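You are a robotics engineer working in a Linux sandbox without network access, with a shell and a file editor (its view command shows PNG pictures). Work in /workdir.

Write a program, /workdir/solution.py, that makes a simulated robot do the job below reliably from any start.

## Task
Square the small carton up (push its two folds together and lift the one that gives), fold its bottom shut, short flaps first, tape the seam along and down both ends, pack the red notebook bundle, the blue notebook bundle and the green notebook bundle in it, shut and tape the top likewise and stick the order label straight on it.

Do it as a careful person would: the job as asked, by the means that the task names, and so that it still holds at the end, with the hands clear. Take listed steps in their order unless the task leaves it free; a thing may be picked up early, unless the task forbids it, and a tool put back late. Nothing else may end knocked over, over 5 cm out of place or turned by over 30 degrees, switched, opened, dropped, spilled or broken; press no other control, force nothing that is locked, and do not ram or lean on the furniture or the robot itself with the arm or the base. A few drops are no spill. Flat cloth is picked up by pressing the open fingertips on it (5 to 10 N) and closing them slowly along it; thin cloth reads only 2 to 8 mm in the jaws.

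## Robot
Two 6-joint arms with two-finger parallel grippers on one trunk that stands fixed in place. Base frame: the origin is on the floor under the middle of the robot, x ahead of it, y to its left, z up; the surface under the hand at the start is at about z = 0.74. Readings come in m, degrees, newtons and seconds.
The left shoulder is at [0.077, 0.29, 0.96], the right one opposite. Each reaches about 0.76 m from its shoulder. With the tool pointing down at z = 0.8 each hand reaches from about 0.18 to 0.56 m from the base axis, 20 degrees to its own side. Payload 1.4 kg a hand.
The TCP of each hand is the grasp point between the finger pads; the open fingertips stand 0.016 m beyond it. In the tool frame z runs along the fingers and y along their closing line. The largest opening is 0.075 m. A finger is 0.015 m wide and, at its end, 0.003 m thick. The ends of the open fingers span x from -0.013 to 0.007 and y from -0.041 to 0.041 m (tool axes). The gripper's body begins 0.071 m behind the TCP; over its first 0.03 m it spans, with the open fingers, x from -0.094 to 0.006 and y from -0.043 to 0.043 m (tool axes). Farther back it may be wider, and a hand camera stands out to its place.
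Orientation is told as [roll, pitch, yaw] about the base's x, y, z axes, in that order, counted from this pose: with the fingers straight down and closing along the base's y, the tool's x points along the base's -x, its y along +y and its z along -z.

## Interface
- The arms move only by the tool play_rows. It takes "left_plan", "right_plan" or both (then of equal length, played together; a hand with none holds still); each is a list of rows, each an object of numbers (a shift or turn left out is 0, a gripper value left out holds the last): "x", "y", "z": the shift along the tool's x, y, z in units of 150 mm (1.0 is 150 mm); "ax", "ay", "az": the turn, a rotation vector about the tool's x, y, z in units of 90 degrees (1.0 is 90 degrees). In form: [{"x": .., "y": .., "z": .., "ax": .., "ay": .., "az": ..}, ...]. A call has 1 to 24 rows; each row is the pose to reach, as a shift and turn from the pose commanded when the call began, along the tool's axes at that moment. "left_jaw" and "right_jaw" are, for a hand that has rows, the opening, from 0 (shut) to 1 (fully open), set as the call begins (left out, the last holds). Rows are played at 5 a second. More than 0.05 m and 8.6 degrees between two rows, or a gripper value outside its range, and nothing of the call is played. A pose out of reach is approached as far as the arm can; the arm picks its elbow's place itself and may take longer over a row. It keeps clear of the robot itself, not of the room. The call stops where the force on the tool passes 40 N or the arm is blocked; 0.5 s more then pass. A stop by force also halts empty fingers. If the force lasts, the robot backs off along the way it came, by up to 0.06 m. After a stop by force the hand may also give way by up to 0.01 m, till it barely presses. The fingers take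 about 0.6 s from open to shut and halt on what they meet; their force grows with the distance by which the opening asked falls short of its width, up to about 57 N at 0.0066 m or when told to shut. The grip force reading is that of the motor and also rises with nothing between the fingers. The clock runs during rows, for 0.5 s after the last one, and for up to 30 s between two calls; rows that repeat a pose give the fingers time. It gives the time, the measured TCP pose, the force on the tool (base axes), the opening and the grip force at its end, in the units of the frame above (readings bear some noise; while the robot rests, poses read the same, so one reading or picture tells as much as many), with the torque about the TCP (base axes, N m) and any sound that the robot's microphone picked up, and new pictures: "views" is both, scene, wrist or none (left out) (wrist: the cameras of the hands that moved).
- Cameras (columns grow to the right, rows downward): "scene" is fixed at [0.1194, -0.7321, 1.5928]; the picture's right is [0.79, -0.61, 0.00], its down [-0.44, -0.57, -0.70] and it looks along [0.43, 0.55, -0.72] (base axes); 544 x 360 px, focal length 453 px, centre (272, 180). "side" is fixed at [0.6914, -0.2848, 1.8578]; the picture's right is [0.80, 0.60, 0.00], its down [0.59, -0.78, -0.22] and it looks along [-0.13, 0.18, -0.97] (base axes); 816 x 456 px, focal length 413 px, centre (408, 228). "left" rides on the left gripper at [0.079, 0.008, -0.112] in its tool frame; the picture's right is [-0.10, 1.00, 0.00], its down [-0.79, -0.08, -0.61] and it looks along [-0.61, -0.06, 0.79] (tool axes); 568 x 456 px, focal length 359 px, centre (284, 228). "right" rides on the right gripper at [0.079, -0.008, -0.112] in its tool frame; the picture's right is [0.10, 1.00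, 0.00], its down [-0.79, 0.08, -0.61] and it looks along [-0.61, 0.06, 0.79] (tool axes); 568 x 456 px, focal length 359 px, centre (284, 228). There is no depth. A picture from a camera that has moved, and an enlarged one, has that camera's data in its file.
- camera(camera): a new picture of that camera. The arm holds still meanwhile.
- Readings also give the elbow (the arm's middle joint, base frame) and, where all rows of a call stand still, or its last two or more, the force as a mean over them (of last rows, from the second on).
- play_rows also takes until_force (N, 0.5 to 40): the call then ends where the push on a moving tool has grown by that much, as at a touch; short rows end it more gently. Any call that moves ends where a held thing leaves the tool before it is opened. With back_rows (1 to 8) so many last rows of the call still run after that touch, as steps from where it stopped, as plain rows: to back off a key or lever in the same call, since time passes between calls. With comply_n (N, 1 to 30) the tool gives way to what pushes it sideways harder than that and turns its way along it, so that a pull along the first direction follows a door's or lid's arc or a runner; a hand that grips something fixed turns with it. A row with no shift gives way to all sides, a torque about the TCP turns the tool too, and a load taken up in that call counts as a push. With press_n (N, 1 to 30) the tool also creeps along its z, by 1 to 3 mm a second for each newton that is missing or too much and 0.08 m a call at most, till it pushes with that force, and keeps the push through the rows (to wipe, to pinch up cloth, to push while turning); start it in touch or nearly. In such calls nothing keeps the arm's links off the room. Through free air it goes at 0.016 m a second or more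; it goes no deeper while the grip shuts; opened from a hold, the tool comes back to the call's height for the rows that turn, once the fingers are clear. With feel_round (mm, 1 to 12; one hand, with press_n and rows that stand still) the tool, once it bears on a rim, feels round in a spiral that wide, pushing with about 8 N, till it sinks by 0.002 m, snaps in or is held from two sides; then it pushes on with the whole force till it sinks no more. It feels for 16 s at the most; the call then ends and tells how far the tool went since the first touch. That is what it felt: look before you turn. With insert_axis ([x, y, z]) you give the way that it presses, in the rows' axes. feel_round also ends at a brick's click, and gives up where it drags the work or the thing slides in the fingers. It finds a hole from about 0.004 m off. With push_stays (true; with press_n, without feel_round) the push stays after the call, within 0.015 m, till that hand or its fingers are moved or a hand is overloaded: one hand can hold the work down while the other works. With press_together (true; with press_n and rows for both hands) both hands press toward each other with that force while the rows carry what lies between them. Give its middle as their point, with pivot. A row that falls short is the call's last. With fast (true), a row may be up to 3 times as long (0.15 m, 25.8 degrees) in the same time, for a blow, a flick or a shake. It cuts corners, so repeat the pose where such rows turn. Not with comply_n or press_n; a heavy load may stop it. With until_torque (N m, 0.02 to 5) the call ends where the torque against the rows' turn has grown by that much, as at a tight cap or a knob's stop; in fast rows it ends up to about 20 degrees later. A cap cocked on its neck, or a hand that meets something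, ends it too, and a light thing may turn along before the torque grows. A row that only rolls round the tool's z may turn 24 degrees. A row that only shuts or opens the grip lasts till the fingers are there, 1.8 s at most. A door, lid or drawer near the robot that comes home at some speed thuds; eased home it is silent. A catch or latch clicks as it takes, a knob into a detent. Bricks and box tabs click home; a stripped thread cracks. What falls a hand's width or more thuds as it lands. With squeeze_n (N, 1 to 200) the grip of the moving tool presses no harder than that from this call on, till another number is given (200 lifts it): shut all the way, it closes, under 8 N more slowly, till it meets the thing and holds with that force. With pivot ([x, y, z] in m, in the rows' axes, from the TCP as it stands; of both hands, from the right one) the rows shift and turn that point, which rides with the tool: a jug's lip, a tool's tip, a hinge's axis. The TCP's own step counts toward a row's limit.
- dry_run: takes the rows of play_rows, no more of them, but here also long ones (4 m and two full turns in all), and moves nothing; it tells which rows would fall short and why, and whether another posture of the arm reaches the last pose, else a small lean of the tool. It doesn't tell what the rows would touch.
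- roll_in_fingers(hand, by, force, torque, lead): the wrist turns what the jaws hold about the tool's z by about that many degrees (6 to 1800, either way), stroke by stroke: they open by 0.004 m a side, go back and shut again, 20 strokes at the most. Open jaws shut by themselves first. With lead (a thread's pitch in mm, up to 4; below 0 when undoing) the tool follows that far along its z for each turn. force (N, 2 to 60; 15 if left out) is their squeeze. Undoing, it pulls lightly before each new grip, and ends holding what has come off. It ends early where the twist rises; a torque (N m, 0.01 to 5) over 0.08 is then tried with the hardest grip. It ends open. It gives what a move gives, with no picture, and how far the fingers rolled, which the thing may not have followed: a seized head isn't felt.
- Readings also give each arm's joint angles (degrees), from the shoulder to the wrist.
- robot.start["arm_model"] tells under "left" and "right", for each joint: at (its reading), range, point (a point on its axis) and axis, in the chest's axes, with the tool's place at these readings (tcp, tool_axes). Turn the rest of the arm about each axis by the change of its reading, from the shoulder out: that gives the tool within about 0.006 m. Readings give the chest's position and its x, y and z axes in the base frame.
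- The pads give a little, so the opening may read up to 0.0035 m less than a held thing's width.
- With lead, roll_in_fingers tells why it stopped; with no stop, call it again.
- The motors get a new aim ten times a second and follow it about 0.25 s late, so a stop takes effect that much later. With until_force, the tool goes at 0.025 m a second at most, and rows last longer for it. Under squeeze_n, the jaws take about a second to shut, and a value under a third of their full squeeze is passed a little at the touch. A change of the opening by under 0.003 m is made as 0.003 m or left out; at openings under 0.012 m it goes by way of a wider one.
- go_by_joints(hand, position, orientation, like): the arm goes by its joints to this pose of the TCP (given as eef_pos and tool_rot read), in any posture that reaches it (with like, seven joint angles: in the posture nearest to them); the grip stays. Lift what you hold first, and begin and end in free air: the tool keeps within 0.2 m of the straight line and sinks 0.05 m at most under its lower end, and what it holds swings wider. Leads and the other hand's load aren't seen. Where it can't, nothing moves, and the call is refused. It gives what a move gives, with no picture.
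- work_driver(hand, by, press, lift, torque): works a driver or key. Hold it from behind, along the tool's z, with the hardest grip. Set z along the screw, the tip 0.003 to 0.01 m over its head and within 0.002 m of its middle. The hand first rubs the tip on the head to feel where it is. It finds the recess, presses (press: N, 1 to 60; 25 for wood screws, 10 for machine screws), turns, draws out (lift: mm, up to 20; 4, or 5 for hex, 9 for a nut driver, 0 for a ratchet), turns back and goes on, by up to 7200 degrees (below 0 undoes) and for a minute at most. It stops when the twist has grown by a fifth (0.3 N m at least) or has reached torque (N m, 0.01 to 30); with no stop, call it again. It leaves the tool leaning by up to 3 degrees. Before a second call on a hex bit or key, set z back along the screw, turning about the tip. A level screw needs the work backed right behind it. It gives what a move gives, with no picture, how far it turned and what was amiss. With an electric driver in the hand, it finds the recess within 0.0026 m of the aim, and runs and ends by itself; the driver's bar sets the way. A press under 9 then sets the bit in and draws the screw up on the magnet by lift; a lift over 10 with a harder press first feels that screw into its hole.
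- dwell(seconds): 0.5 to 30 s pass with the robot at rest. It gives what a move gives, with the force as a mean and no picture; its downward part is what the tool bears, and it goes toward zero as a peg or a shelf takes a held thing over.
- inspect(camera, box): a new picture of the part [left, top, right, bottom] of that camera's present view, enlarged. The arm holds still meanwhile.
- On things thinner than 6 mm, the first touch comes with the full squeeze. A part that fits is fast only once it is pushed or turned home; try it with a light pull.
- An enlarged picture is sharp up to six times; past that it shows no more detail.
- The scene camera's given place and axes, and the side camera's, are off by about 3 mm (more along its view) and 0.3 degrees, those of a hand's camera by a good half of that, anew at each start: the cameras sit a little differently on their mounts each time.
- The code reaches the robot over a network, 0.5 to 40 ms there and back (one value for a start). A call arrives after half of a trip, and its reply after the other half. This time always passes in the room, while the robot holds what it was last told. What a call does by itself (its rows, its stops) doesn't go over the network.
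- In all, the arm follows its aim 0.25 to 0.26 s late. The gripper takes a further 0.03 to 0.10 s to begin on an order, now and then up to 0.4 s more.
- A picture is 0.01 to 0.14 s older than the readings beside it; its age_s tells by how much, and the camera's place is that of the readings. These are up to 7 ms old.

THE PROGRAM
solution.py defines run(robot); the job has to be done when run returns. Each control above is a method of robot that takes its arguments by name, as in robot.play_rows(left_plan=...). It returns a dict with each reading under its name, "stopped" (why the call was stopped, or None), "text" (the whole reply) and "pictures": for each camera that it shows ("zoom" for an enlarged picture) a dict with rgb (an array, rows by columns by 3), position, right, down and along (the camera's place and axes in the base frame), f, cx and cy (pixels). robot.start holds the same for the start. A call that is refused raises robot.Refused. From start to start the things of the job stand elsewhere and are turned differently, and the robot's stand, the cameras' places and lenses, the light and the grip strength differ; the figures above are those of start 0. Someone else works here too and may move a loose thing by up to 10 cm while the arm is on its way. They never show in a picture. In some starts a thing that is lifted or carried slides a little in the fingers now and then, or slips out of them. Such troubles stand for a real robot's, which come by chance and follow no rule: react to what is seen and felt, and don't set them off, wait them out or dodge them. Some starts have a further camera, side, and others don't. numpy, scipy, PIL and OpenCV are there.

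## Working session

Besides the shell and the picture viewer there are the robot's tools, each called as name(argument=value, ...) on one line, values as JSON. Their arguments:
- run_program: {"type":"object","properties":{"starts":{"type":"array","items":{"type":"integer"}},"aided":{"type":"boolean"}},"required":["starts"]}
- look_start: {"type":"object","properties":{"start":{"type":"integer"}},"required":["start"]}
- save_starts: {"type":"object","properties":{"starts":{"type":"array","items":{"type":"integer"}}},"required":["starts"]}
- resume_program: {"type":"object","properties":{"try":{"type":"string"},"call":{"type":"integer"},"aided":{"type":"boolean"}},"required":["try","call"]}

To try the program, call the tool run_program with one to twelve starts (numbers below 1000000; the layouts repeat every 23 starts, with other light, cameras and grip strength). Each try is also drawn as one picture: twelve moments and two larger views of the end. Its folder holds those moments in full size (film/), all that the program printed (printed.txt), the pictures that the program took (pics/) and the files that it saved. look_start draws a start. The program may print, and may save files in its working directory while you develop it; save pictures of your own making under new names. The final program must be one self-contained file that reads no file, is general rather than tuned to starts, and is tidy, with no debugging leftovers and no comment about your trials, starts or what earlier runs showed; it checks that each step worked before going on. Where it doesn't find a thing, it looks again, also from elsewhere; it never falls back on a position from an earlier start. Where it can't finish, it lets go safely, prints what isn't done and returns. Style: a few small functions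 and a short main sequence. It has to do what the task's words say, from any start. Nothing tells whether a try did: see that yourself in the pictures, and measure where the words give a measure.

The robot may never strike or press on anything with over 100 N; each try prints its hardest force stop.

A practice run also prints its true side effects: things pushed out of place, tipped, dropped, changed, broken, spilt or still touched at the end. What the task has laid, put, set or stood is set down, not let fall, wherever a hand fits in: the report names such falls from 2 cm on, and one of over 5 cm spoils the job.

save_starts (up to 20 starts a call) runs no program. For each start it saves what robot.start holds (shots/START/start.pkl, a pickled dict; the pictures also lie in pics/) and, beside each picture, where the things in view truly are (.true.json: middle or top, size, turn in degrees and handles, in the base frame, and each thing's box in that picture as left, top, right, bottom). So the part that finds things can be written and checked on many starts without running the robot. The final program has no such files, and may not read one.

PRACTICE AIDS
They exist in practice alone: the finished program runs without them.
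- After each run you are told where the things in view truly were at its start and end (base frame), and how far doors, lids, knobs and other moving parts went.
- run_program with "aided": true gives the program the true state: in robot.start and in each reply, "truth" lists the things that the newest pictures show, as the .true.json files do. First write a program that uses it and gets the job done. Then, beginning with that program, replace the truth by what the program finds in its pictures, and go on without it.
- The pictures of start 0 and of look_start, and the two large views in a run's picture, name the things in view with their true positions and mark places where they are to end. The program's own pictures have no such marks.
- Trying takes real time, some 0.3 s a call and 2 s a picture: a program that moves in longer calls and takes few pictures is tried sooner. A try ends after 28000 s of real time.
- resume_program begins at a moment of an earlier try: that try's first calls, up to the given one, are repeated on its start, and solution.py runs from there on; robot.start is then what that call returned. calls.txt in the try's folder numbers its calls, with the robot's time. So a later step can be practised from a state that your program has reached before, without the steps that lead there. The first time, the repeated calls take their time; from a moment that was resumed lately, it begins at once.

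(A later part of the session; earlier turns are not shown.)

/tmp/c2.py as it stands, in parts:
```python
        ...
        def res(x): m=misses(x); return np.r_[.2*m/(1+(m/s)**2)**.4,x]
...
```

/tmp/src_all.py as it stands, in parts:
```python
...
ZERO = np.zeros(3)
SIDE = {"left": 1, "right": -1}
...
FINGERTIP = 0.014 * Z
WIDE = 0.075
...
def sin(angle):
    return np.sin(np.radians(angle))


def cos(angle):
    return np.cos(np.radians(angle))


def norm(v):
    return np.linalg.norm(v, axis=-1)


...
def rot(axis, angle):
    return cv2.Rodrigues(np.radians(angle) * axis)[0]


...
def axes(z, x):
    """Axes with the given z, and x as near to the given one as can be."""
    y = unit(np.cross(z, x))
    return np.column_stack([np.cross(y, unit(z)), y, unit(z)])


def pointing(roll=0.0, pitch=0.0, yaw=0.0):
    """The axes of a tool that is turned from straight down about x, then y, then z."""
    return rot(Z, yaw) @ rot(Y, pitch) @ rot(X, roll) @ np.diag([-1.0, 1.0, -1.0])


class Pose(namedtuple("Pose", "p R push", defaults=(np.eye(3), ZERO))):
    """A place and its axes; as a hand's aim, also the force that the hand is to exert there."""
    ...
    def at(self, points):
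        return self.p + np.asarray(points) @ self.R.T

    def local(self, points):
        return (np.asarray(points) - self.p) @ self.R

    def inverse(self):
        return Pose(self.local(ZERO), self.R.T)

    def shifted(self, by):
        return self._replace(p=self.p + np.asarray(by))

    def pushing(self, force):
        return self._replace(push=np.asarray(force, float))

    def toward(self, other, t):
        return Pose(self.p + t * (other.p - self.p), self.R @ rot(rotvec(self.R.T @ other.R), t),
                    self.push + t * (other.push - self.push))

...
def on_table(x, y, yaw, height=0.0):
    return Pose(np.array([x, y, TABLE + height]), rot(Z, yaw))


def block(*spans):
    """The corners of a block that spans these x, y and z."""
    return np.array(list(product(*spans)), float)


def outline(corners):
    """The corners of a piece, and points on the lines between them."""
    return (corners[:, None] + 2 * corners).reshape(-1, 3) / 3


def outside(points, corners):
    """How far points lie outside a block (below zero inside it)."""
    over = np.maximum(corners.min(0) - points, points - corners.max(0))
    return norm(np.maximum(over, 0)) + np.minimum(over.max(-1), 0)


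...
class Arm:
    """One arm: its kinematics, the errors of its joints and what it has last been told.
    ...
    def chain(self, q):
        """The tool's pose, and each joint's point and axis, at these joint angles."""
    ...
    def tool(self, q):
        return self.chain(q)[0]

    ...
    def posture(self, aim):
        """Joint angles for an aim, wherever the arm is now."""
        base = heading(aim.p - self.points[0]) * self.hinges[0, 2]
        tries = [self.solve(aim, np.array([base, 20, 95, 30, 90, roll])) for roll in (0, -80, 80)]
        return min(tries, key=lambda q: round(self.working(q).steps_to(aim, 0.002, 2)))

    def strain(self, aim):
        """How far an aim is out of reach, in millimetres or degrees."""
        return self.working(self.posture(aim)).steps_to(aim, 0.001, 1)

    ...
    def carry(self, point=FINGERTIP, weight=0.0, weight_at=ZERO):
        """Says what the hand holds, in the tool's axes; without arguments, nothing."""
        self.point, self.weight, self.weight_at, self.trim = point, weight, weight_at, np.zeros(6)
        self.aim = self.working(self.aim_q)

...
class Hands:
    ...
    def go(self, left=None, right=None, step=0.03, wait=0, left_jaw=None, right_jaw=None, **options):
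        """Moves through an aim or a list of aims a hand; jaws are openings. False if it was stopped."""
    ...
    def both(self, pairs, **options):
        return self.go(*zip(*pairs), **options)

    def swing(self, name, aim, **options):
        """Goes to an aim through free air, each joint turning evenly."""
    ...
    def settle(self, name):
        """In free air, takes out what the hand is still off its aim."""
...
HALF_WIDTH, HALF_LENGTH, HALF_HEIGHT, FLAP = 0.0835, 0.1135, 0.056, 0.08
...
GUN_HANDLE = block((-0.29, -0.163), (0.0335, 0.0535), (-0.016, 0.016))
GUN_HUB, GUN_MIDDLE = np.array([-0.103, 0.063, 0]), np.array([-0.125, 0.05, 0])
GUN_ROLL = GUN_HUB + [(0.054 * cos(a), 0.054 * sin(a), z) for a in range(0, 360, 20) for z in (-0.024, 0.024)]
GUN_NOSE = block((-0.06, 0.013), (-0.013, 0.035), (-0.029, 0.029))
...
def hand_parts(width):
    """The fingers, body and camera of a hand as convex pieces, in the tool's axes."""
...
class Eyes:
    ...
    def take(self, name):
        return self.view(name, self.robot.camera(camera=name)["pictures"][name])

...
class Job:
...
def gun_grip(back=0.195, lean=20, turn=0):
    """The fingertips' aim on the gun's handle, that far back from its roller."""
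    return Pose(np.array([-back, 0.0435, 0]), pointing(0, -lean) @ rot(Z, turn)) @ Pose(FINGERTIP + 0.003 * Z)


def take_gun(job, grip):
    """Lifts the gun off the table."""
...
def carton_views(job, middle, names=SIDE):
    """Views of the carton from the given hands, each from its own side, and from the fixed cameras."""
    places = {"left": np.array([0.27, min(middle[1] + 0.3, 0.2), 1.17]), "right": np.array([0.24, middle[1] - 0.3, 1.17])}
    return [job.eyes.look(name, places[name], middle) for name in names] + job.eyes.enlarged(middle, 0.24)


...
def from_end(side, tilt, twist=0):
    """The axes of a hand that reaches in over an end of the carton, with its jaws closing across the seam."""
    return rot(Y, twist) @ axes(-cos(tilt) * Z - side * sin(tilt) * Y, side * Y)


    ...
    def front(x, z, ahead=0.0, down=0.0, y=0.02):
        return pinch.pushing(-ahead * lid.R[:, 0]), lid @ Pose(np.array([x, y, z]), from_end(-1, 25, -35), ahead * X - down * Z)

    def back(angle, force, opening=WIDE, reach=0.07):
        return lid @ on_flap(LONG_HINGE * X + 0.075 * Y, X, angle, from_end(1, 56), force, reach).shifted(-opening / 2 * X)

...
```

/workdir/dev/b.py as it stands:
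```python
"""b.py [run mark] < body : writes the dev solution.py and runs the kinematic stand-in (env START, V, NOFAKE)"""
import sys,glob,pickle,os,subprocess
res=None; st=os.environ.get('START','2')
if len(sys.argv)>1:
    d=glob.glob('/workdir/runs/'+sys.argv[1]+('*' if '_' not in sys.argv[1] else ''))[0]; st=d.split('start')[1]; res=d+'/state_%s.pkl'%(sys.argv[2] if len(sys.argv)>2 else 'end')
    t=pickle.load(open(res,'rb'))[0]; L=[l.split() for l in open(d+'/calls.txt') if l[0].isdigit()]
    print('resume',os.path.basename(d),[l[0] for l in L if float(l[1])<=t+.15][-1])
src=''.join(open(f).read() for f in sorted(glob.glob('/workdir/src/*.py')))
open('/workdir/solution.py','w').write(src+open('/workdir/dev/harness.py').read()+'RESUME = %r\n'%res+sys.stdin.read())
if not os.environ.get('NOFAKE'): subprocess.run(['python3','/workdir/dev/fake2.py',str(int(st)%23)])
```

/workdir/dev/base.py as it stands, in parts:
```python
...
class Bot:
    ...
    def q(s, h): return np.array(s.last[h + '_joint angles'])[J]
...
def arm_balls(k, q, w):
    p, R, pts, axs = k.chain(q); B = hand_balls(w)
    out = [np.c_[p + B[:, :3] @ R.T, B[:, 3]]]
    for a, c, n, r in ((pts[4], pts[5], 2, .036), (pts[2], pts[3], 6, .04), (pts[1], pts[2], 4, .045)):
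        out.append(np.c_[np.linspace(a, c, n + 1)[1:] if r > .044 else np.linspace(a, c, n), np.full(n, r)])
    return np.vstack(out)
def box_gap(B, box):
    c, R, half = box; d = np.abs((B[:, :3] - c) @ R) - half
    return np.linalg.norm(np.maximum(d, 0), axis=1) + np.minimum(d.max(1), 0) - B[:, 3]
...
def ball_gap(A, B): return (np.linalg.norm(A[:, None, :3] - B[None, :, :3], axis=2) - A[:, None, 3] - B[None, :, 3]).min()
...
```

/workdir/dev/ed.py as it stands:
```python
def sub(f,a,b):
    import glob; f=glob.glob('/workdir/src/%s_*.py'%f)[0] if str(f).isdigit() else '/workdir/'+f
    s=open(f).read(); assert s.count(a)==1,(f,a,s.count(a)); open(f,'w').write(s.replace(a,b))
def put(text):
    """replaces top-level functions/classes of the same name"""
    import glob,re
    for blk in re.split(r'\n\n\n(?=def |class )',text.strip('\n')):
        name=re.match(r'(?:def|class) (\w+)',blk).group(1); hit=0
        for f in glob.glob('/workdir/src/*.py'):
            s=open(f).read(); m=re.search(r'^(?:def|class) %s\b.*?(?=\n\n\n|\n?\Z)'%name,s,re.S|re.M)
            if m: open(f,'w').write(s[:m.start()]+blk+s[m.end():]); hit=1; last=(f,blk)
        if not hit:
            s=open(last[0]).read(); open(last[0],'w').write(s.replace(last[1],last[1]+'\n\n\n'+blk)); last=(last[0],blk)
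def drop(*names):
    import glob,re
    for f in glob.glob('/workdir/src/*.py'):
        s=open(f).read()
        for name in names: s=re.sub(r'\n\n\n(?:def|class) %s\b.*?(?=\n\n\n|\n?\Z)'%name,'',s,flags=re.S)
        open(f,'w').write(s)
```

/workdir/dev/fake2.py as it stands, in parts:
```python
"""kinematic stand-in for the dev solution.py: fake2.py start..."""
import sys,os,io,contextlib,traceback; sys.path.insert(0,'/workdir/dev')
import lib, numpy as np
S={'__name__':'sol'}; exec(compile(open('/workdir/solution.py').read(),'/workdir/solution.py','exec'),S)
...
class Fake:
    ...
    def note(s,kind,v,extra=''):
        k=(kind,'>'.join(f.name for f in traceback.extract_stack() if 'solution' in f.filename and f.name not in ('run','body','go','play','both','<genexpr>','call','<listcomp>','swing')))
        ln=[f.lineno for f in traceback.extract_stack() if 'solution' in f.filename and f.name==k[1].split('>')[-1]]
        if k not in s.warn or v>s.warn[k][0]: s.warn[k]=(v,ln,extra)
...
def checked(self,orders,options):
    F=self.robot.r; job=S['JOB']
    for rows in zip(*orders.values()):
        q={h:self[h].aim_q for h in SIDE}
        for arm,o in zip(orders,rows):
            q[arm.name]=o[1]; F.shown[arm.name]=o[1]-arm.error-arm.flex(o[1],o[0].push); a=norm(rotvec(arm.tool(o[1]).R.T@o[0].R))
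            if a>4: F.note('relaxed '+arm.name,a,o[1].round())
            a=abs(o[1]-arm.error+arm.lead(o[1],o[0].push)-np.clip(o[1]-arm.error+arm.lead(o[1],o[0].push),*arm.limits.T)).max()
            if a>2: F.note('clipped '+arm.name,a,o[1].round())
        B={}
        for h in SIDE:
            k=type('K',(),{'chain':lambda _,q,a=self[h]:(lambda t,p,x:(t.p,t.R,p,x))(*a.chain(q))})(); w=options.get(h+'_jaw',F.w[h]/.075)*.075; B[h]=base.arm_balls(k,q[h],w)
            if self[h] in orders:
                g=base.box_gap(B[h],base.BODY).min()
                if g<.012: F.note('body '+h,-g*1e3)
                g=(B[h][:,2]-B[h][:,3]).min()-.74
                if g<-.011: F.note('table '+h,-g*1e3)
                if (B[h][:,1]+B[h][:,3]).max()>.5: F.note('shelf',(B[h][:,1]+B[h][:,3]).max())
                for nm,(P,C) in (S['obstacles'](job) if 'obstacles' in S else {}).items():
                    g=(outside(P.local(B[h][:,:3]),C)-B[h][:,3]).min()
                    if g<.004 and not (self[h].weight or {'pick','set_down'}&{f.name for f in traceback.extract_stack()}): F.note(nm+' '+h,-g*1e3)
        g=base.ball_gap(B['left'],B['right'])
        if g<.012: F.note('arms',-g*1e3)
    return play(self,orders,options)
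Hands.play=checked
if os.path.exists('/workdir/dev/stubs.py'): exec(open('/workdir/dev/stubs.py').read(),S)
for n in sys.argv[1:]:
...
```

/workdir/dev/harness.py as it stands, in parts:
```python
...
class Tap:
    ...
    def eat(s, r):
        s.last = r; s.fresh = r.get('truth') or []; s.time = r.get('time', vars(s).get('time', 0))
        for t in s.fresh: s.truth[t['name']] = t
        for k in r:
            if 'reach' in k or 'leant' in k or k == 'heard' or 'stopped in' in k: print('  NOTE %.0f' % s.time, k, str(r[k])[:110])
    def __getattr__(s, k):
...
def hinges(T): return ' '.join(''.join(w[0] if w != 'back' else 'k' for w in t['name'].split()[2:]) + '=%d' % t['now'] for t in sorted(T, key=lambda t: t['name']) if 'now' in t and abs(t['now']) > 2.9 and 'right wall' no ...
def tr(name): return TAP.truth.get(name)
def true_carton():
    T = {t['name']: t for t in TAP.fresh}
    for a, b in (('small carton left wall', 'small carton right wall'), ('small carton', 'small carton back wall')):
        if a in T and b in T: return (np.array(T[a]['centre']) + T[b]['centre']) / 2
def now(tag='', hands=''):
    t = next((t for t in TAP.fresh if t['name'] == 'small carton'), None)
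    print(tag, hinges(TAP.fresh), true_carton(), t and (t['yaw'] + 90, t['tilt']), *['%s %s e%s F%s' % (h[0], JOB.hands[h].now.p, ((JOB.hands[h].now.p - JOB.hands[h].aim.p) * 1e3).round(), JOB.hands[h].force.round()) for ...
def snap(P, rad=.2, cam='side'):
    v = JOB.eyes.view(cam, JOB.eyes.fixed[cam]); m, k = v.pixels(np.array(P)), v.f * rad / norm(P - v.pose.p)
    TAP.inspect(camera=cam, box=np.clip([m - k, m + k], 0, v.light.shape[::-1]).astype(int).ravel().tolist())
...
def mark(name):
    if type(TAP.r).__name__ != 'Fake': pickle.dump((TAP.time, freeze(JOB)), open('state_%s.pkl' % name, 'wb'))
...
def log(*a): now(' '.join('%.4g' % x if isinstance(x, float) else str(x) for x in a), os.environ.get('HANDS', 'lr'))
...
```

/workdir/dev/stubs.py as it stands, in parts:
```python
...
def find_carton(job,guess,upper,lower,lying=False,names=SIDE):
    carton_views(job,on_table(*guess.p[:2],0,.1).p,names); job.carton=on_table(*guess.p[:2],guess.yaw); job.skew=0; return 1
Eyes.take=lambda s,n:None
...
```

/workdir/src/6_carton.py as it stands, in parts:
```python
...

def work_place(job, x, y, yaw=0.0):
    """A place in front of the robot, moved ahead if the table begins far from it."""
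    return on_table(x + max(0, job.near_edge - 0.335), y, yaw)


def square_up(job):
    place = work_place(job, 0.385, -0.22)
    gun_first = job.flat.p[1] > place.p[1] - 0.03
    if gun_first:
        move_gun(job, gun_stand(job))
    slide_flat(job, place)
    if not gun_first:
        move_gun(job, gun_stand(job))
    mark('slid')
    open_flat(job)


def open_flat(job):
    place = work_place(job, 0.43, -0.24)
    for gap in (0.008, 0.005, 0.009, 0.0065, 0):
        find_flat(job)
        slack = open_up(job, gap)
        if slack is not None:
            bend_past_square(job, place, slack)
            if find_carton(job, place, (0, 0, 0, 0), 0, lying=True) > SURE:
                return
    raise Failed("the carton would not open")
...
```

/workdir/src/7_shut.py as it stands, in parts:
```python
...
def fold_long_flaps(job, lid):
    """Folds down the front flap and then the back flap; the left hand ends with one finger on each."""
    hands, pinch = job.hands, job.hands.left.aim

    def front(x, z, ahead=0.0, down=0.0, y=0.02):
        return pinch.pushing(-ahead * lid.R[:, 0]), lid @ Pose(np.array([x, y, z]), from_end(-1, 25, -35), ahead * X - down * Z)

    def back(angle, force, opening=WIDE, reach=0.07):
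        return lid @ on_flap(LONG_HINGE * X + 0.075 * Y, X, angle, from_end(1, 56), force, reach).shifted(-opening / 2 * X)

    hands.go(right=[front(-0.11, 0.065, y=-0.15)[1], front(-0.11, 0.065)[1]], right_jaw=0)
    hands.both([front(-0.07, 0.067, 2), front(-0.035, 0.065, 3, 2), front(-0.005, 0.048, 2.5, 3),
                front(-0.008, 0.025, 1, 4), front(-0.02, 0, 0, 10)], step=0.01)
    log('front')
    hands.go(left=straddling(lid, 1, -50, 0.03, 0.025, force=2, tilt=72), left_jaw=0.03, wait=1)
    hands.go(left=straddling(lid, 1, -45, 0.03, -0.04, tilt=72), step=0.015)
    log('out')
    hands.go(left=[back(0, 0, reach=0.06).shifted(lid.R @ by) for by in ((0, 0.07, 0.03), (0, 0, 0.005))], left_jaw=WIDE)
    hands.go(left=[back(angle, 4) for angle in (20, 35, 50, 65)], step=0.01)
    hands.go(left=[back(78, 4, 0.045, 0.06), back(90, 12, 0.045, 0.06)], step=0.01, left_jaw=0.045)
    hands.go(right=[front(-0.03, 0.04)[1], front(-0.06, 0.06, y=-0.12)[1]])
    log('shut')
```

View /tmp/m.png

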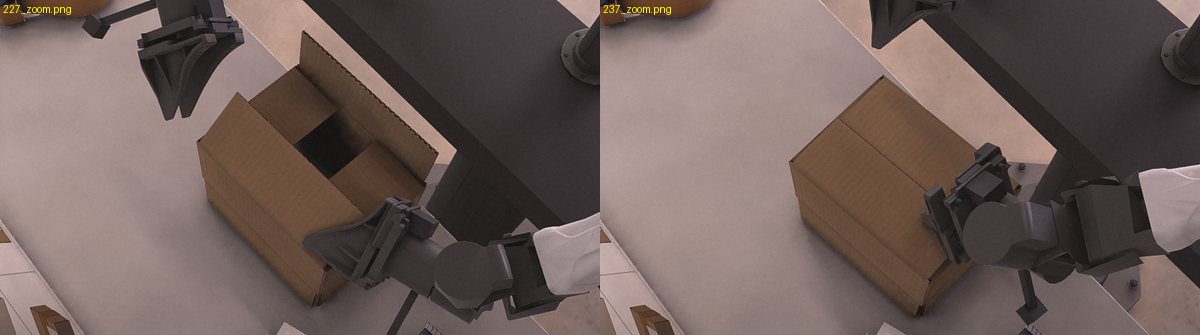

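```bash
cd /workdir && cat > src/8_tape.py <<'EOF'


# ---------------------------------------------------------------- taping

ROLLER = 0.0125
TAPING_YAW = 47


def swivel(job, lid):
    """Turns the carton about the left hand, which keeps it shut, to where the gun can follow the seam."""
    hands, hold = job.hands, job.hands.left.aim.pushing(-9 * Z)

    def turned(angle, force=0.0, gap=0.0, rise=0.0):
        wall = Pose(hold.p, rot(Z, 1.2 * angle) @ lid.R)
        finger = wall @ Pose(np.array([-HALF_WIDTH - gap, -0.16, rise - 0.04]),
                             rot(Z, -0.4 * angle) @ axes(sin(30) * X - cos(30) * Z, -Y), force * X)
        return hold._replace(R=rot(Z, angle) @ hold.R), finger

    angle = TAPING_YAW - lid.yaw
    hands.both([turned(0, 0, 0.05, 0.08), turned(0, 0, 0.025)])
    hands.both([turned(part * angle, 2) for part in np.linspace(0, 1, 10)], step=0.01)
    log('swivelled')
    hands.go(right=turned(angle, 0, 0.08, 0.03)[1])
    hands.go(right=hands.right.aim.shifted([0, -0.06, 0.08]))
    job.carton = on_table(*hold.p[:2], TAPING_YAW) @ Pose(-0.07 * Y)


def rolling(lid, along, height, lean, ahead=0.0, down=0.0):
    """The gun's place with its roller on the seam's line and its handle leaning ahead."""
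    return lid @ Pose(np.array([0, along, height]), axes(-X, -cos(lean) * Z - sin(lean) * Y), ahead * Y - down * Z)


def bring_gun(job, lid):
    hands, grip = job.hands, gun_grip(0.19, 20, 180)
    take_gun(job, grip)
    hands.go(right=hands.right.aim.shifted(0.15 * Z))
    hands.right.carry(FINGERTIP + grip.local(ZERO), 4.0, FINGERTIP + grip.local(GUN_MIDDLE))
    gun = rolling(lid, -0.15, 0.05, 0)
    hands.swing("right", gun._replace(R=gun.R @ grip.R))
EOF
cat >> dev/stubs.py <<'EOF'
GUNB = np.array([(0, 0, n, .014) for n in (-.016, .016)] + [(-.03, .018, 0, .028), (-.103, .063, 0, .056)] + [(a, .0435, 0, .018) for a in (-.17, -.2, -.23, -.255, -.278)])
EOF
python3 - <<'EOF'
import sys; sys.path.insert(0,'/workdir/dev')
from ed import *
sub('dev/fake2.py',"        g=base.ball_gap(B['left'],B['right'])\n","""        stack={f.name for f in traceback.extract_stack()}
        if norm(self.right.point)>.1:
            G=self.right.tool(q['right'])@Pose(FINGERTIP)@gun_grip(.19,20,180).inverse(); GB=np.c_[G.at(S['GUNB'][:,:3]),S['GUNB'][:,3]]
            g=base.ball_gap(GB,B['left'])
            if g<.015: F.note('gun left',-g*1e3)
            g=base.box_gap(GB,base.BODY).min()
            if g<.015: F.note('gun body',-g*1e3)
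            g=G.at(np.vstack([GUN_ROLL,GUN_NOSE,GUN_HANDLE]))[:,2].min()-.74
            if g<.02: F.note('gun table',-g*1e3)
            if 'swing' in stack: B['right']=np.vstack([B['right'],GB])
        if 'swing' in stack and job.carton is not None and 'SHAPE' in S:
            for arm in orders:
                b=B[arm.name]; g=(outside(job.carton.local(b[:,:3]),S['SHAPE'])-b[:,3]).min()
                if g<.012: F.note('carton '+arm.name,-g*1e3)
        g=base.ball_gap(B['left'],B['right'])
""")
sub('dev/stubs.py',"    carton_views(job,on_table","    globals()['SHAPE']=block((-.136,.136),(-.114,.114),(0,.168)) if lying else block((-.084,.084),(-.114,.114),(0,.112+.08*cos(lower)+.08*cos(min(upper))))\n    job.carton=on_table(*guess.p[:2],guess.yaw)\n    carton_views(job,on_table")
EOF
cat > /tmp/body.py <<'EOF'
def body(job):
    lid=job.carton.shifted(.192*Z)
    swivel(job,lid); find_carton(job,job.carton,(90,)*4,0,names=('right',)); lid=job.carton.shifted(.192*Z); mark('turned')
    bring_gun(job,lid); job.eyes.take('right'); snap(lid.p,.3)
EOF
python3 dev/b.py 058 < /tmp/body.py
```

```text
fake 5 t=38
    relaxed right swivel 9.79 [1174] [  -6.  -10.  112.   53.   75. -120.]
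    relaxed right carton_views>look 5.31 [490] [  -6.  -10.  112.   54.   74. -120.]
resume 058_start5 201
```

```bash
cd /workdir && python3 - <<'EOF'
import sys; sys.path.insert(0,'/workdir/dev')
from ed import *
sub(8,"axes(sin(30) * X - cos(30) * Z, -Y)","axes([0.45, 0.35, -0.8], [-0.3, -1, 0])")
sub(8,"turned(0, 0, 0.05, 0.08)","turned(0, 0, 0.035, 0.08)")
EOF
python3 dev/b.py 058 < /tmp/body.py
```

```text
fake 5 t=37
    relaxed right swivel 9.39 [1174] [ -14.    7.   91.   76.   58. -120.]
resume 058_start5 201
```

```bash
cd /workdir && python3 - <<'EOF'
import sys; sys.path.insert(0,'/workdir/dev')
from ed import *
sub(8,"rot(Z, -0.4 * angle) @ axes([0.45, 0.35, -0.8], [-0.3, -1, 0])","axes([0.45, 0.35, -0.8], Y)")
EOF
python3 dev/b.py 058 < /tmp/body.py
```

```text
fake 5 t=0 FAILED the right hand cannot reach [ 0.29 -0.21  0.98] ['swivel', 'both', 'go', 'orders']
resume 058_start5 201
```

```bash
cd /workdir && python3 - <<'EOF'
import sys; sys.path.insert(0,'/workdir/dev')
from ed import *
sub(8,"    hands.both([turned(0, 0, 0.035, 0.08), turned(0, 0, 0.025)])\n","    hands.swing(\"right\", turned(0, 0, 0.035, 0.08)[1])\n    hands.go(*turned(0, 0, 0.025))\n")
EOF
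python3 dev/b.py 058 < /tmp/body.py
```

```text
fake 5 t=43
    relaxed right swivel 10.3 [1175] [-21.  30.  67.  88.  57.   9.]
    relaxed right carton_views>look 5.13 [490] [-21.  28.  68.  88.  57.   7.]
resume 058_start5 201
```

```bash
cd /workdir && python3 - <<'EOF'
import sys; sys.path.insert(0,'/workdir/dev')
from ed import *
sub(8,"""    hands.go(right=turned(angle, 0, 0.08, 0.03)[1])
    hands.go(right=hands.right.aim.shifted([0, -0.06, 0.08]))
""","""    hands.go(right=turned(angle, 0, 0.09, 0.06)[1])
""")
EOF
python3 dev/b.py 058 < /tmp/body.py
```

```text
fake 5 t=42
resume 058_start5 201
```

resume_program(try="058_start5", call=201, aided=true)

```text
start 5: the program ran to its end; ended at 345 s after 24 calls; force stops 0; side effects: order carton front bottom is still touched; tape gun is still touched; picture: runs/059_start5/film.png
truly, at the start (base frame, m): small carton middle [0.47, -0.159, 0.742], turned -86.0 degrees; notebook bundle middle [0.351, 0.031, 0.786], turned 10.0 degrees; small carton inside top [0.421, -0.162, 0.823], turned -86.0 degrees; notebook bundle middle [0.39, 0.181, 0.786], turned -175.0 degrees; notebook bundle middle [0.502, 0.194, 0.786], turned -68.0 degrees; order label middle [0.552, 0.049, 0.815], turned -72.0 degrees; small carton left bottom flap middle [0.376, -0.135, 0.748], turned to 0.0 degrees (shut 90.0, open 0.0); small carton front bottom flap middle [0.374, -0.166, 0.742], turned to 0.0 degrees (shut 90.0, open 0.0); small carton left wall middle [0.468, -0.129, 0.748], turned to 2.0 degrees (shut 90.0, open 0.0); small carton back bottom flap middle [0.385, -0.325, 0.751], turned to 0.0 degrees (shut 90.0, open 0.0); small carton right bottom flap middle [0.391, -0.355, 0.745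], turned to -0.0 degrees (shut 90.0, open 0.0); small carton left top flap middle [0.56, -0.122, 0.748], turned to 0.0 degrees (shut 90.0, open 0.0); small carton back wall middle [0.482, -0.318, 0.751], turned to 178.0 degrees (shut 90.0, open 0.0); small carton front top flap middle [0.566, -0.152, 0.742], turned to 0.0 degrees (shut 90.0, open 0.0); small carton right wall middle [0.484, -0.348, 0.745], turned to 2.0 degrees (shut 90.0, open 0.0); label feeder middle [0.576, 0.057, 0.777], turned -72.0 degrees
truly, at the end (base frame, m): small carton middle [0.401, -0.131, 0.876], turned -47.0 degrees; notebook bundle middle [0.505, 0.305, 0.786], turned 91.0 degrees; small carton inside top [0.461, -0.076, 0.926], turned -47.0 degrees; notebook bundle middle [0.39, 0.181, 0.786], turned -175.0 degrees; notebook bundle middle [0.502, 0.194, 0.786], turned -68.0 degrees; order label middle [0.552, 0.049, 0.815], turned -72.0 degrees; small carton left bottom flap middle [0.413, -0.027, 0.928], turned to 90.0 degrees (shut 90.0, open 0.0); red tape gun middle [0.596, -0.228, 1.124], turned 48.0 degrees; small carton left wall middle [0.387, 0.004, 0.876], turned to 87.6 degrees (shut 90.0, open 0.0); small carton front bottom flap middle [0.43, -0.103, 0.932], turned to 90.3 degrees (shut 90.0, open 0.0); small carton back bottom flap middle [0.502, -0.047, 0.957], turned to 52.1 degrees (shut 90.0, open 0.0); small carton right bottom flap middle [0.512, -0.129, 0.928], turned to 90.0 degrees (shut 90.0, open 0.0); small carton back wall middle [0.525, -0.025, 0.876], turned to 92.4 degrees (shut 90.0, open 0.0); small carton left top flap middle [0.387, 0.004, 0.784], turned to 0.0 degrees (shut 90.0, open 0.0); small carton front top flap middle [0.4, -0.131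, 0.78], turned to -0.4 degrees (shut 90.0, open 0.0); small carton right wall middle [0.539, -0.16, 0.876], turned to 87.6 degrees (shut 90.0, open 0.0)
truly, parts that move: small carton left bottom flap turns from 90 (shut) to 0 (open) degrees: 0 at the start, 0 to 116.1 on the way, 90 at the end; small carton front bottom flap turns from 90 (shut) to 0 (open) degrees: 0 at the start, 0 to 90.3 on the way, 90.3 at the end; small carton left wall turns from 90 (shut) to 0 (open) degrees: 2 at the start, 2 to 88.9 on the way, 87.6 at the end; small carton back bottom flap turns from 90 (shut) to 0 (open) degrees: 0 at the start, 0 to 88.5 on the way, 52.1 at the end; small carton right bottom flap turns from 90 (shut) to 0 (open) degrees: -0 at the start, -0 to 116.5 on the way, 90 at the end; small carton left top flap turns from 90 (shut) to 0 (open) degrees: 0 at the start, 0 to 0 on the way, 0 at the end; small carton back wall turns from 90 (shut) to 0 (open) degrees: 178 at the start, 91.1 to 178 on the way, 92.4 at the end; small carton front top flap turns from 90 (shut) to 0 (open) degrees: 0 at the start, -0.6 to 3.1 on the way, -0.4 at the end
swivelled kbf=52 fbf=90 lbf=89 lw=87 rbf=89 [ 0.463 -0.078  0.876] (43.0, 90) l [ 0.387 -0.04   0.946] e[-1. -2.  9.] F[ 0. -0. 10.] r [ 0.465 -0.203  0.901] e[-10.  -7.   4.] F[-13.  -7.   0.]
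  find_carton 317s (0.461 -0.076 42.6) skew -1.6 sure 0.95 true [ 0.463 -0.078  0.876] [43.0] kbf=52 fbf=90 lbf=89 lw=87 rbf=89
  seek 322s tape gun (0.510 -0.659 18.9)
```

```bash
cd /workdir && cat > /tmp/e.py <<'EOF'
import sys; sys.path.insert(0,'/workdir/dev')
from ed import *
sub(7,'''    hands.go(left=[back(angle, 4) for angle in (20, 35, 50, 65)], step=0.01)
    hands.go(left=[back(78, 4, 0.045, 0.06), back(90, 12, 0.045, 0.06)], step=0.01, left_jaw=0.045)
    hands.go(right=[front(-0.03, 0.04)[1], front(-0.06, 0.06, y=-0.12)[1]])
''','''    hands.go(left=[back(angle, 4) for angle in (20, 35, 50, 65)] + [back(78, 4, 0.06), back(90, 12, 0.055)], step=0.01)
    log('shut')
    hands.go(right=[front(-0.03, 0.04)[1], front(-0.06, 0.06, y=-0.12)[1]])
    hands.go(left=[back(90, 0, 0.055).shifted(up * Z) for up in (0, 0.08)])
''')
sub(7,"    log('shut')\n    hands.go(right=[front(-0.03, 0.04)[1], front(-0.06, 0.06, y=-0.12)[1]])\n    hands.go(left=[back(90, 0, 0.055).shifted(up * Z) for up in (0, 0.08)])\n    log('shut')","    log('shut')\n    hands.go(right=[front(-0.03, 0.04)[1], front(-0.06, 0.06, y=-0.12)[1]])\n    hands.go(left=[back(90, 0, 0.055).shifted(up * Z) for up in (0, 0.08)])")
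sub(7,"force, opening=WIDE, reach=0.07","force, reach=0.07"); sub(7,"shifted(-opening / 2 * X)","shifted(-WIDE / 2 * X)"); sub(7,"back(0, 0, reach=0.06)","back(0, 0, 0.06)")
put('''
def work_place(job, x, y, yaw=0.0):
    """A place in front of the robot, moved ahead if the table begins far from it."""
    return on_table(x + max(0, job.near_edge - 0.335), y, yaw)


def turn_carton(job, top, goal, force):
    """Turns the carton to the goal by pushing on its walls, next to two opposite corners."""
    hands, start = job.hands, job.carton
    if goal.yaw > start.yaw:
        spot, outward, pitch = np.array([HALF_WIDTH + 0.009, 0.085, 0]), X, -40
    else:
        spot, outward, pitch = np.array([0.055, HALF_LENGTH + 0.004, 0]), Y, -10

    def pushing(t, force=0.0, gap=0.0, rise=0.0):
        place = start.toward(goal, t).shifted((top - 0.03 + rise) * Z)
        return [(place @ Pose(side * (spot + gap * outward), push=-side * force * outward))._replace(R=R)
                for side, R in ((1, pointing(-25, -12, place.yaw)), (-1, pointing(30, pitch)))]

    for name, aim in zip(SIDE, pushing(0, 0, 0.035, 0.11)):
        hands.swing(name, aim, **{name + "_jaw": 0})
    hands.go(*pushing(0, 0, 0.025))
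    hands.both([pushing(t, force) for t in np.linspace(0, 1, 9)], step=0.01)
    log('turned')
    hands.both([pushing(1, 0, 0.025), pushing(1, 0, 0.035, 0.11)])
''')
put('''
def swivel(job): pass


def holding(lid, down, height=0.006):
    """The aim at which the left hand has one finger on each long flap."""
    return lid @ Pose(np.array([0, 0.08, height]), from_end(1, 56), -down * Z)


def hold_shut(job, lid):
    hands = job.hands
    hands.swing("left", holding(lid, 0, 0.085), left_jaw=0.066)
    hands.settle("left")
    hands.go(left=[holding(lid, 0, 0.045), holding(lid, 5, 0.015), holding(lid, 12)], step=0.01)
''')
drop('swivel')
EOF
python3 /tmp/e.py; sed -n 1,14p src/8_tape.py
cat > /tmp/body.py <<'EOF'
def body(job):
    h=job.hands; h.go(left=[h.left.aim.pushing(ZERO).shifted(u*Z) for u in (0,.08)])
    find_carton(job,job.carton,(52,90,52,90),0); goal=work_place(job,.43,-.1,47)
    turn_carton(job,.192,goal,.5); find_carton(job,goal,(52,90,52,90),0); lid=job.carton.shifted(.194*Z); mark('turned')
    bring_gun(job,lid); hold_shut(job,lid); job.eyes.take('right'); snap(lid.p,.3); log('held')
EOF
python3 dev/b.py 058 < /tmp/body.py
```

```text
# ---------------------------------------------------------------- taping

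ROLLER = 0.0125
TAPING_YAW = 47


def holding(lid, down, height=0.006):
    """The aim at which the left hand has one finger on each long flap."""
    return lid @ Pose(np.array([0, 0.08, height]), from_end(1, 56), -down * Z)


def hold_shut(job, lid):
fake 5 t=57
    carton right bring_gun 0.145 [1203] 
resume 058_start5 201
```

```bash
cd /workdir && python3 - <<'EOF'
import sys; sys.path.insert(0,'/workdir/dev')
from ed import *
sub(8,"rolling(lid, -0.15, 0.05, 0)","rolling(lid, -0.15, 0.03, 0).shifted([-0.03, -0.1, 0])")
EOF
python3 dev/b.py 058 < /tmp/body.py
```

```text
fake 5 t=59
resume 058_start5 201
```

resume_program(try="058_start5", call=201, aided=true)

```text
start 5: the program ran to its end; ended at 365 s after 38 calls; force stops 0; side effects: order carton back bottom is still touched; order carton front bottom is still touched; tape gun is still touched; picture: runs/060_start5/film.png
truly, at the start (base frame, m): small carton middle [0.47, -0.159, 0.742], turned -86.0 degrees; notebook bundle middle [0.351, 0.031, 0.786], turned 10.0 degrees; small carton inside top [0.421, -0.162, 0.823], turned -86.0 degrees; notebook bundle middle [0.39, 0.181, 0.786], turned -175.0 degrees; notebook bundle middle [0.502, 0.194, 0.786], turned -68.0 degrees; order label middle [0.552, 0.049, 0.815], turned -72.0 degrees; small carton left bottom flap middle [0.376, -0.135, 0.748], turned to 0.0 degrees (shut 90.0, open 0.0); small carton front bottom flap middle [0.374, -0.166, 0.742], turned to 0.0 degrees (shut 90.0, open 0.0); small carton left wall middle [0.468, -0.129, 0.748], turned to 2.0 degrees (shut 90.0, open 0.0); small carton back bottom flap middle [0.385, -0.325, 0.751], turned to 0.0 degrees (shut 90.0, open 0.0); small carton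 right bottom flap middle [0.391, -0.355, 0.745], turned to -0.0 degrees (shut 90.0, open 0.0); small carton left top flap middle [0.56, -0.122, 0.748], turned to 0.0 degrees (shut 90.0, open 0.0); small carton back wall middle [0.482, -0.318, 0.751], turned to 178.0 degrees (shut 90.0, open 0.0); small carton front top flap middle [0.566, -0.152, 0.742], turned to 0.0 degrees (shut 90.0, open 0.0); small carton right wall middle [0.484, -0.348, 0.745], turned to 2.0 degrees (shut 90.0, open 0.0); label feeder middle [0.576, 0.057, 0.777], turned -72.0 degrees
truly, at the end (base frame, m): small carton middle [0.374, -0.174, 0.876], turned -39.0 degrees; notebook bundle middle [0.505, 0.305, 0.786], turned 91.0 degrees; small carton inside top [0.425, -0.11, 0.926], turned -39.0 degrees; notebook bundle middle [0.39, 0.181, 0.786], turned -175.0 degrees; notebook bundle middle [0.502, 0.194, 0.786], turned -68.0 degrees; order label middle [0.552, 0.049, 0.815], turned -72.0 degrees; small carton left bottom flap middle [0.371, -0.067, 0.928], turned to 89.8 degrees (shut 90.0, open 0.0); small carton left wall middle [0.339, -0.041, 0.876], turned to 89.0 degrees (shut 90.0, open 0.0); red tape gun middle [0.55, -0.344, 1.108], turned 41.0 degrees; small carton front bottom flap middle [0.4, -0.142, 0.932], turned to 90.0 degrees (shut 90.0, open 0.0); small carton back bottom flap middle [0.453, -0.08, 0.932], turned to 90.1 degrees (shut 90.0, open 0.0); small carton back wall middle [0.479, -0.048, 0.876], turned to 91.0 degrees (shut 90.0, open 0.0); small carton right bottom flap middle [0.482, -0.155, 0.928], turned to 89.8 degrees (shut 90.0, open 0.0); small carton left top flap middle [0.339, -0.041, 0.784], turned to 0.0 degrees (shut 90.0, open 0.0); small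 carton front top flap middle [0.375, -0.173, 0.78], turned to 1.3 degrees (shut 90.0, open 0.0); small carton back top flap middle [0.479, -0.048, 0.78], turned to -0.4 degrees (shut 90.0, open 0.0)
truly, parts that move: small carton left bottom flap turns from 90 (shut) to 0 (open) degrees: 0 at the start, 0 to 90 on the way, 89.8 at the end; small carton front bottom flap turns from 90 (shut) to 0 (open) degrees: 0 at the start, 0 to 90.3 on the way, 90 at the end; small carton left wall turns from 90 (shut) to 0 (open) degrees: 2 at the start, 2 to 89 on the way, 89 at the end; small carton back bottom flap turns from 90 (shut) to 0 (open) degrees: 0 at the start, 0 to 90.1 on the way, 90.1 at the end; small carton right bottom flap turns from 90 (shut) to 0 (open) degrees: -0 at the start, -0 to 90 on the way, 89.8 at the end; small carton left top flap turns from 90 (shut) to 0 (open) degrees: 0 at the start, 0 to 0 on the way, 0 at the end; small carton back wall turns from 90 (shut) to 0 (open) degrees: 178 at the start, 91 to 178 on the way, 91 at the end; small carton front top flap turns from 90 (shut) to 0 (open) degrees: 0 at the start, 0 to 3.1 on the way, 1.3 at the end
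  find_carton 306s (0.389 -0.104 7.4) skew 0.5 sure 0.93 true [ 0.391 -0.105  0.876] [8.0] kbf=48 fbf=52 lbf=88 lw=88 rbf=88
  NOTE 313 right hand out of reach, approached as far as the arm can row 3 (row 3: the arm would meet the robot's body; short by 0.024 m and 1.0 degrees)
turned kbf=48 fbf=52 lbf=88 lw=88 rbf=87 [ 0.426 -0.111  0.876] (51.0, 90) l [0.43  0.021 0.893] e[-1. -5. -9.] F[ 1.  1. -0.] r [ 0.429 -0.223  0.899] e[ 0.  3. -3.] F[-6.  1. -1.]
  find_carton 326s (0.424 -0.110 50.3) skew 1.0 sure 0.95 true [ 0.426 -0.111  0.876] [51.0] kbf=48 fbf=52 lbf=88 lw=88 rbf=87
  seek 331s tape gun (0.509 -0.660 18.5)
held kbf=90 fbf=90 lbf=89 lw=89 rbf=89 [ 0.426 -0.111  0.876] (51.0, 90) l [ 0.368 -0.066  0.949] e[ 6. -7.  9.] F[ 2. -1. 14.] r [ 0.51  -0.302  0.968] e[-0.  4.  4.] F[ 4. -4.  0.]
```

```bash
cd /workdir && python3 - <<'EOF'
import sys; sys.path.insert(0,'/workdir/dev')
from ed import *
sub(6,"spot, outward, pitch = np.array([HALF_WIDTH + 0.009, 0.085, 0]), X, -40","spot, outward, right = np.array([HALF_WIDTH + 0.009, 0.085, 0]), X, pointing(30, -25, -30)")
sub(6,"spot, outward, pitch = np.array([0.055, HALF_LENGTH + 0.004, 0]), Y, -10","spot, outward, right = np.array([0.055, HALF_LENGTH + 0.004, 0]), Y, pointing(35, -5, 10)")
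sub(6,"(-1, pointing(30, pitch))","(-1, right)")
sub('dev/fake2.py',"                g=(B[h][:,2]-B[h][:,3]).min()-.74\n","""                H=self[h].tool(q[h]).at(np.vstack([outline(p) for p in hand_parts(w)])); g=min(outside(H,block((0,.125),(y-.06,y+.06),(.89,1.0))).min() for y in (.3,-.3))
                if g<.015: F.note('armbase '+h,-g*1e3)
                g=(B[h][:,2]-B[h][:,3]).min()-.74
""")
from lib import *
import lib, base
s=lib.start(2)
L,R=Arm('left',s),Arm('right',s)
GUNB = np.array([(0, 0, n, .014) for n in (-.016, .016)] + [(-.03, .018, 0, .028), (-.103, .063, 0, .056)] + [(a, .0435, 0, .018) for a in (-.17, -.2, -.23, -.255, -.278)])
def balls(a,q,w):
    k=type('K',(),{'chain':lambda _,q:(lambda t,p,x:(t.p,t.R,p,x))(*a.chain(q))})(); return base.arm_balls(k,q,w)
grip=gun_grip(.19,20,180)
for top in (.194,.12):
  lid=on_table(.43,-.1,47,top); OB=[]
  for way in ((-.14,-.055,0),(0,.0125,8),(.1,.0125,20),(.115,.02,55),(.128,-.055,58),(.16,-.06,50),(.17,.03,20)):
    G=rolling(lid,*way); q=R.posture(G@grip); OB+=[balls(R,q,.02),np.c_[G.at(GUNB[:,:3]),GUNB[:,3]]]; print(way,q.round(),int(R.strain(G@grip)))
  OB=np.vstack(OB); res=[]
  for sy,roll,pitch,yaw in product((-.02,.02,.06),(-15,-30,-45),(0,-15,-30),(-60,-30,0,30,60)):
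    aim=Pose(lid.at([.058,sy,.005]),pointing(roll,pitch,yaw)); q=L.posture(aim)
    if L.strain(aim)<2: res.append((round(base.ball_gap(balls(L,q,0),OB)*1e3),sy,roll,pitch,yaw,q.round()))
  for r in sorted(res,key=lambda r:-r[0])[:60:8]: print(r)
EOF
```

```text
(-0.14, -0.055, 0) [ -4.  16.  90.  14.  43. -23.] 0
(0, 0.0125, 8) [ 19.  -9. 103.  18.  67. -17.] 0
(0.1, 0.0125, 20) [ 52. -17. 111.  15. 102. -17.] 0
(0.115, 0.02, 55) [ 83.  -3. 118.  -6. 141. -42.] 0
(0.128, -0.055, 58) [ 86.   7. 128. -26. 145. -44.] 0
(0.16, -0.06, 50) [ 87.   4. 124. -16. 144. -34.] 0
(0.17, 0.03, 20) [ 67. -13. 103.  20. 115. -12.] 0
(37, 0.06, -45, -30, -30, array([25., 34., 78., 41., 43., -6.]))
(12, 0.06, -30, -15, -30, array([30., 45., 53., 67., 60.,  0.]))
(-9, -0.02, -15, -30, -30, array([37., 50., 44., 55., 79.,  6.]))
(-15, 0.06, -15, -30, -30, array([36., 27., 82., 40., 78.,  5.]))
(-25, -0.02, -30, 0, 60, array([38., 37., 69., 44., 94., 97.]))
(-28, 0.02, -45, -30, 30, array([ 39.,  18., 107.,   2.,  94.,  54.]))
(-33, -0.02, -30, -30, 30, array([ 42.,  34.,  75.,  32., 105.,  59.]))
(-38, 0.02, -15, -15, 0, array([37., 49., 42., 68., 87., 36.]))
(-0.14, -0.055, 0) [ -4.  19. 103.  -2.  43. -23.] 0
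(0, 0.0125, 8) [ 19. -10. 120.   1.  67. -17.] 0
(0.1, 0.0125, 20) [ 52. -17. 128.  -1. 102. -17.] 0
(0.115, 0.02, 55) [ 83.   2. 130. -24. 141. -42.] 0
(0.128, -0.055, 58) [ 86.  19. 135. -45. 145. -44.] 0
(0.16, -0.06, 50) [ 87.  14. 132. -35. 144. -34.] 0
(0.17, 0.03, 20) [ 67. -14. 121.   4. 115. -12.] 0
(39, 0.06, -45, 0, -30, array([26., 72., 26., 85., 45., -5.]))
(17, -0.02, -30, -30, -30, array([32., 51., 61., 36., 61.,  2.]))
(5, 0.06, -45, 0, 0, array([25., 40., 87., 30., 50., 33.]))
(-12, -0.02, -45, -30, 0, array([31., 40., 91.,  1., 65., 30.]))
(-18, -0.02, -30, -15, 0, array([33., 51., 61., 39., 73., 34.]))
(-24, 0.06, -15, -15, 30, array([39., 35., 84., 42., 98., 66.]))
(-28, 0.02, -45, -15, 30, array([ 34.,  29., 109.,  -4.,  82.,  61.]))
(-32, 0.02, -15, 0, 0, array([34., 68., 24., 78., 78., 36.]))
```

```bash
cd /workdir && cat >> dev/harness.py <<'EOF'
def true_gun(G):
    t = tr('red tape gun')
    def mk(x): return Pose(G.p + x[:3], rot(x[3:], 57.3) @ G.R)
    def res(x):
        P = mk(x); a = P.R[:, 0]
        return np.r_[(P.at([-.137, .06, 0]) - t['centre']) * 1e3, (P.at([-.23, .0435, 0]) - t['handles'][0]) * 1e3, np.degrees(np.arccos(P.R[2, 2])) - t['tilt'], 57 * (a[1] * cos(t['yaw']) - a[0] * sin(t['yaw'])), x[3:] * 30]
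    return mk(least_squares(res, np.zeros(6)).x)
def gunrep(tag, lid, pic=False):
    arm = JOB.hands.right; G = arm.now._replace(R=arm.now.R @ gun_grip(.19, 20, 180).R.T)
    if pic: snap(G.p, .12, pic)
    T = true_gun(G) if any(t['name'] == 'red tape gun' for t in TAP.fresh) else G; c = true_carton()
    print(tag, 'aim', (lid.local(arm.aim.p) * 1e3).round(), 'read', (lid.local(G.p) * 1e3).round(), 'true', (lid.local(T.p) * 1e3).round(), 'n', (T.R[:, 2] @ lid.R).round(2), 'lean %.0f' % np.degrees(np.arctan2(T.R[2, 1], -T.R[2, 0])), 'c', c is not None and (lid.local(c) * 1e3).round(), hinges(TAP.fresh), JOB.hands.heard); JOB.hands.heard = ''
EOF
python3 - <<'EOF'
import sys; sys.path.insert(0,'/workdir/dev')
from ed import *
sub('dev/harness.py'," or k == 'heard' or"," or (k == 'heard' and set(str(r[k])) - set('rip, ')) or")
EOF
cat > /tmp/body.py <<'EOF'
def body(job):
    hands=job.hands; lid=job.carton.shifted(.194*Z); grip=gun_grip(0.19, 20, 180); end=HALF_LENGTH+ROLLER
    def gun(*way):
        place=rolling(lid,*way); return place._replace(R=place.R@grip.R)
    def braced(along,height,lean,ahead=0,down=0):
        return holding(lid,14).pushing(-14*Z-ahead*lid.R[:,1]), gun(along,height,lean,ahead,down)
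    hands.go(right=gun(-end-.02,-.055,2)); hands.settle('right'); gunrep('ready',lid)
    hands.both([braced(-end,-.055,2),braced(-end,-.055,2,5)],step=.006); gunrep('press',lid,'side')
    hands.go(*braced(-end,-.012,2,5,-1),step=.008); gunrep('up',lid)
    hands.both([braced(-end,0,2,2,-1),braced(-end+.004,.010,4,2,1),braced(-HALF_LENGTH+.004,ROLLER,8,2,3)],step=.005); gunrep('edge',lid,'side')
    hands.both([braced(-.1,ROLLER,8,2,6),braced(.0,ROLLER,0,2,6)],step=.012); gunrep('mid',lid); mark('mid')
    def aside(down,height=.004,back=0): return Pose(lid.at([.058,.06,height]),rot(Z,lid.yaw-TAPING_YAW)@pointing(-45,-30,-30),back*lid.R[:,1]-down*Z)
    hands.go(left=[holding(lid,0),holding(lid,0,.04),aside(0,.04)],left_jaw=0); hands.go(left=[aside(0),aside(12)],step=.01); gunrep('aside',lid)
    hands.go(right=[gun(.06,ROLLER,20,2,6),gun(.10,ROLLER,50,2,5)],step=.012); gunrep('far',lid,'side'); mark('far')
    def held(along,height,lean,ahead=0,down=0): return aside(12,back=-ahead), gun(along,height,lean,ahead,down)
    hands.both([held(HALF_LENGTH,ROLLER,56,2,2),held(end,.005,58,0,2),held(end,-.012,58,-2,2)],step=.005); gunrep('edge',lid)
    hands.both([held(end,-.018,58,-5,2),held(end,-.055,58,-5,2)],step=.008); gunrep('wall',lid,'scene'); mark('wall')
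    for way in ((end,-.06,58),(end+.01,-.085,50),(end+.025,-.09,35),(end+.05,-.09,35),(end+.07,-.08,35)):
        hands.go(*held(*way),step=.01); snapd='snap' in hands.heard; gunrep('cut',lid)
        if snapd: break
    hands.go(right=[gun(end+.05,.04,25),gun(.05,.06,10)]); gunrep('off',lid,'side'); snap(lid.p,.2,'scene')
EOF
python3 dev/b.py 060 < /tmp/body.py
```

```text
fake 5 t=31
resume 060_start5 239
```

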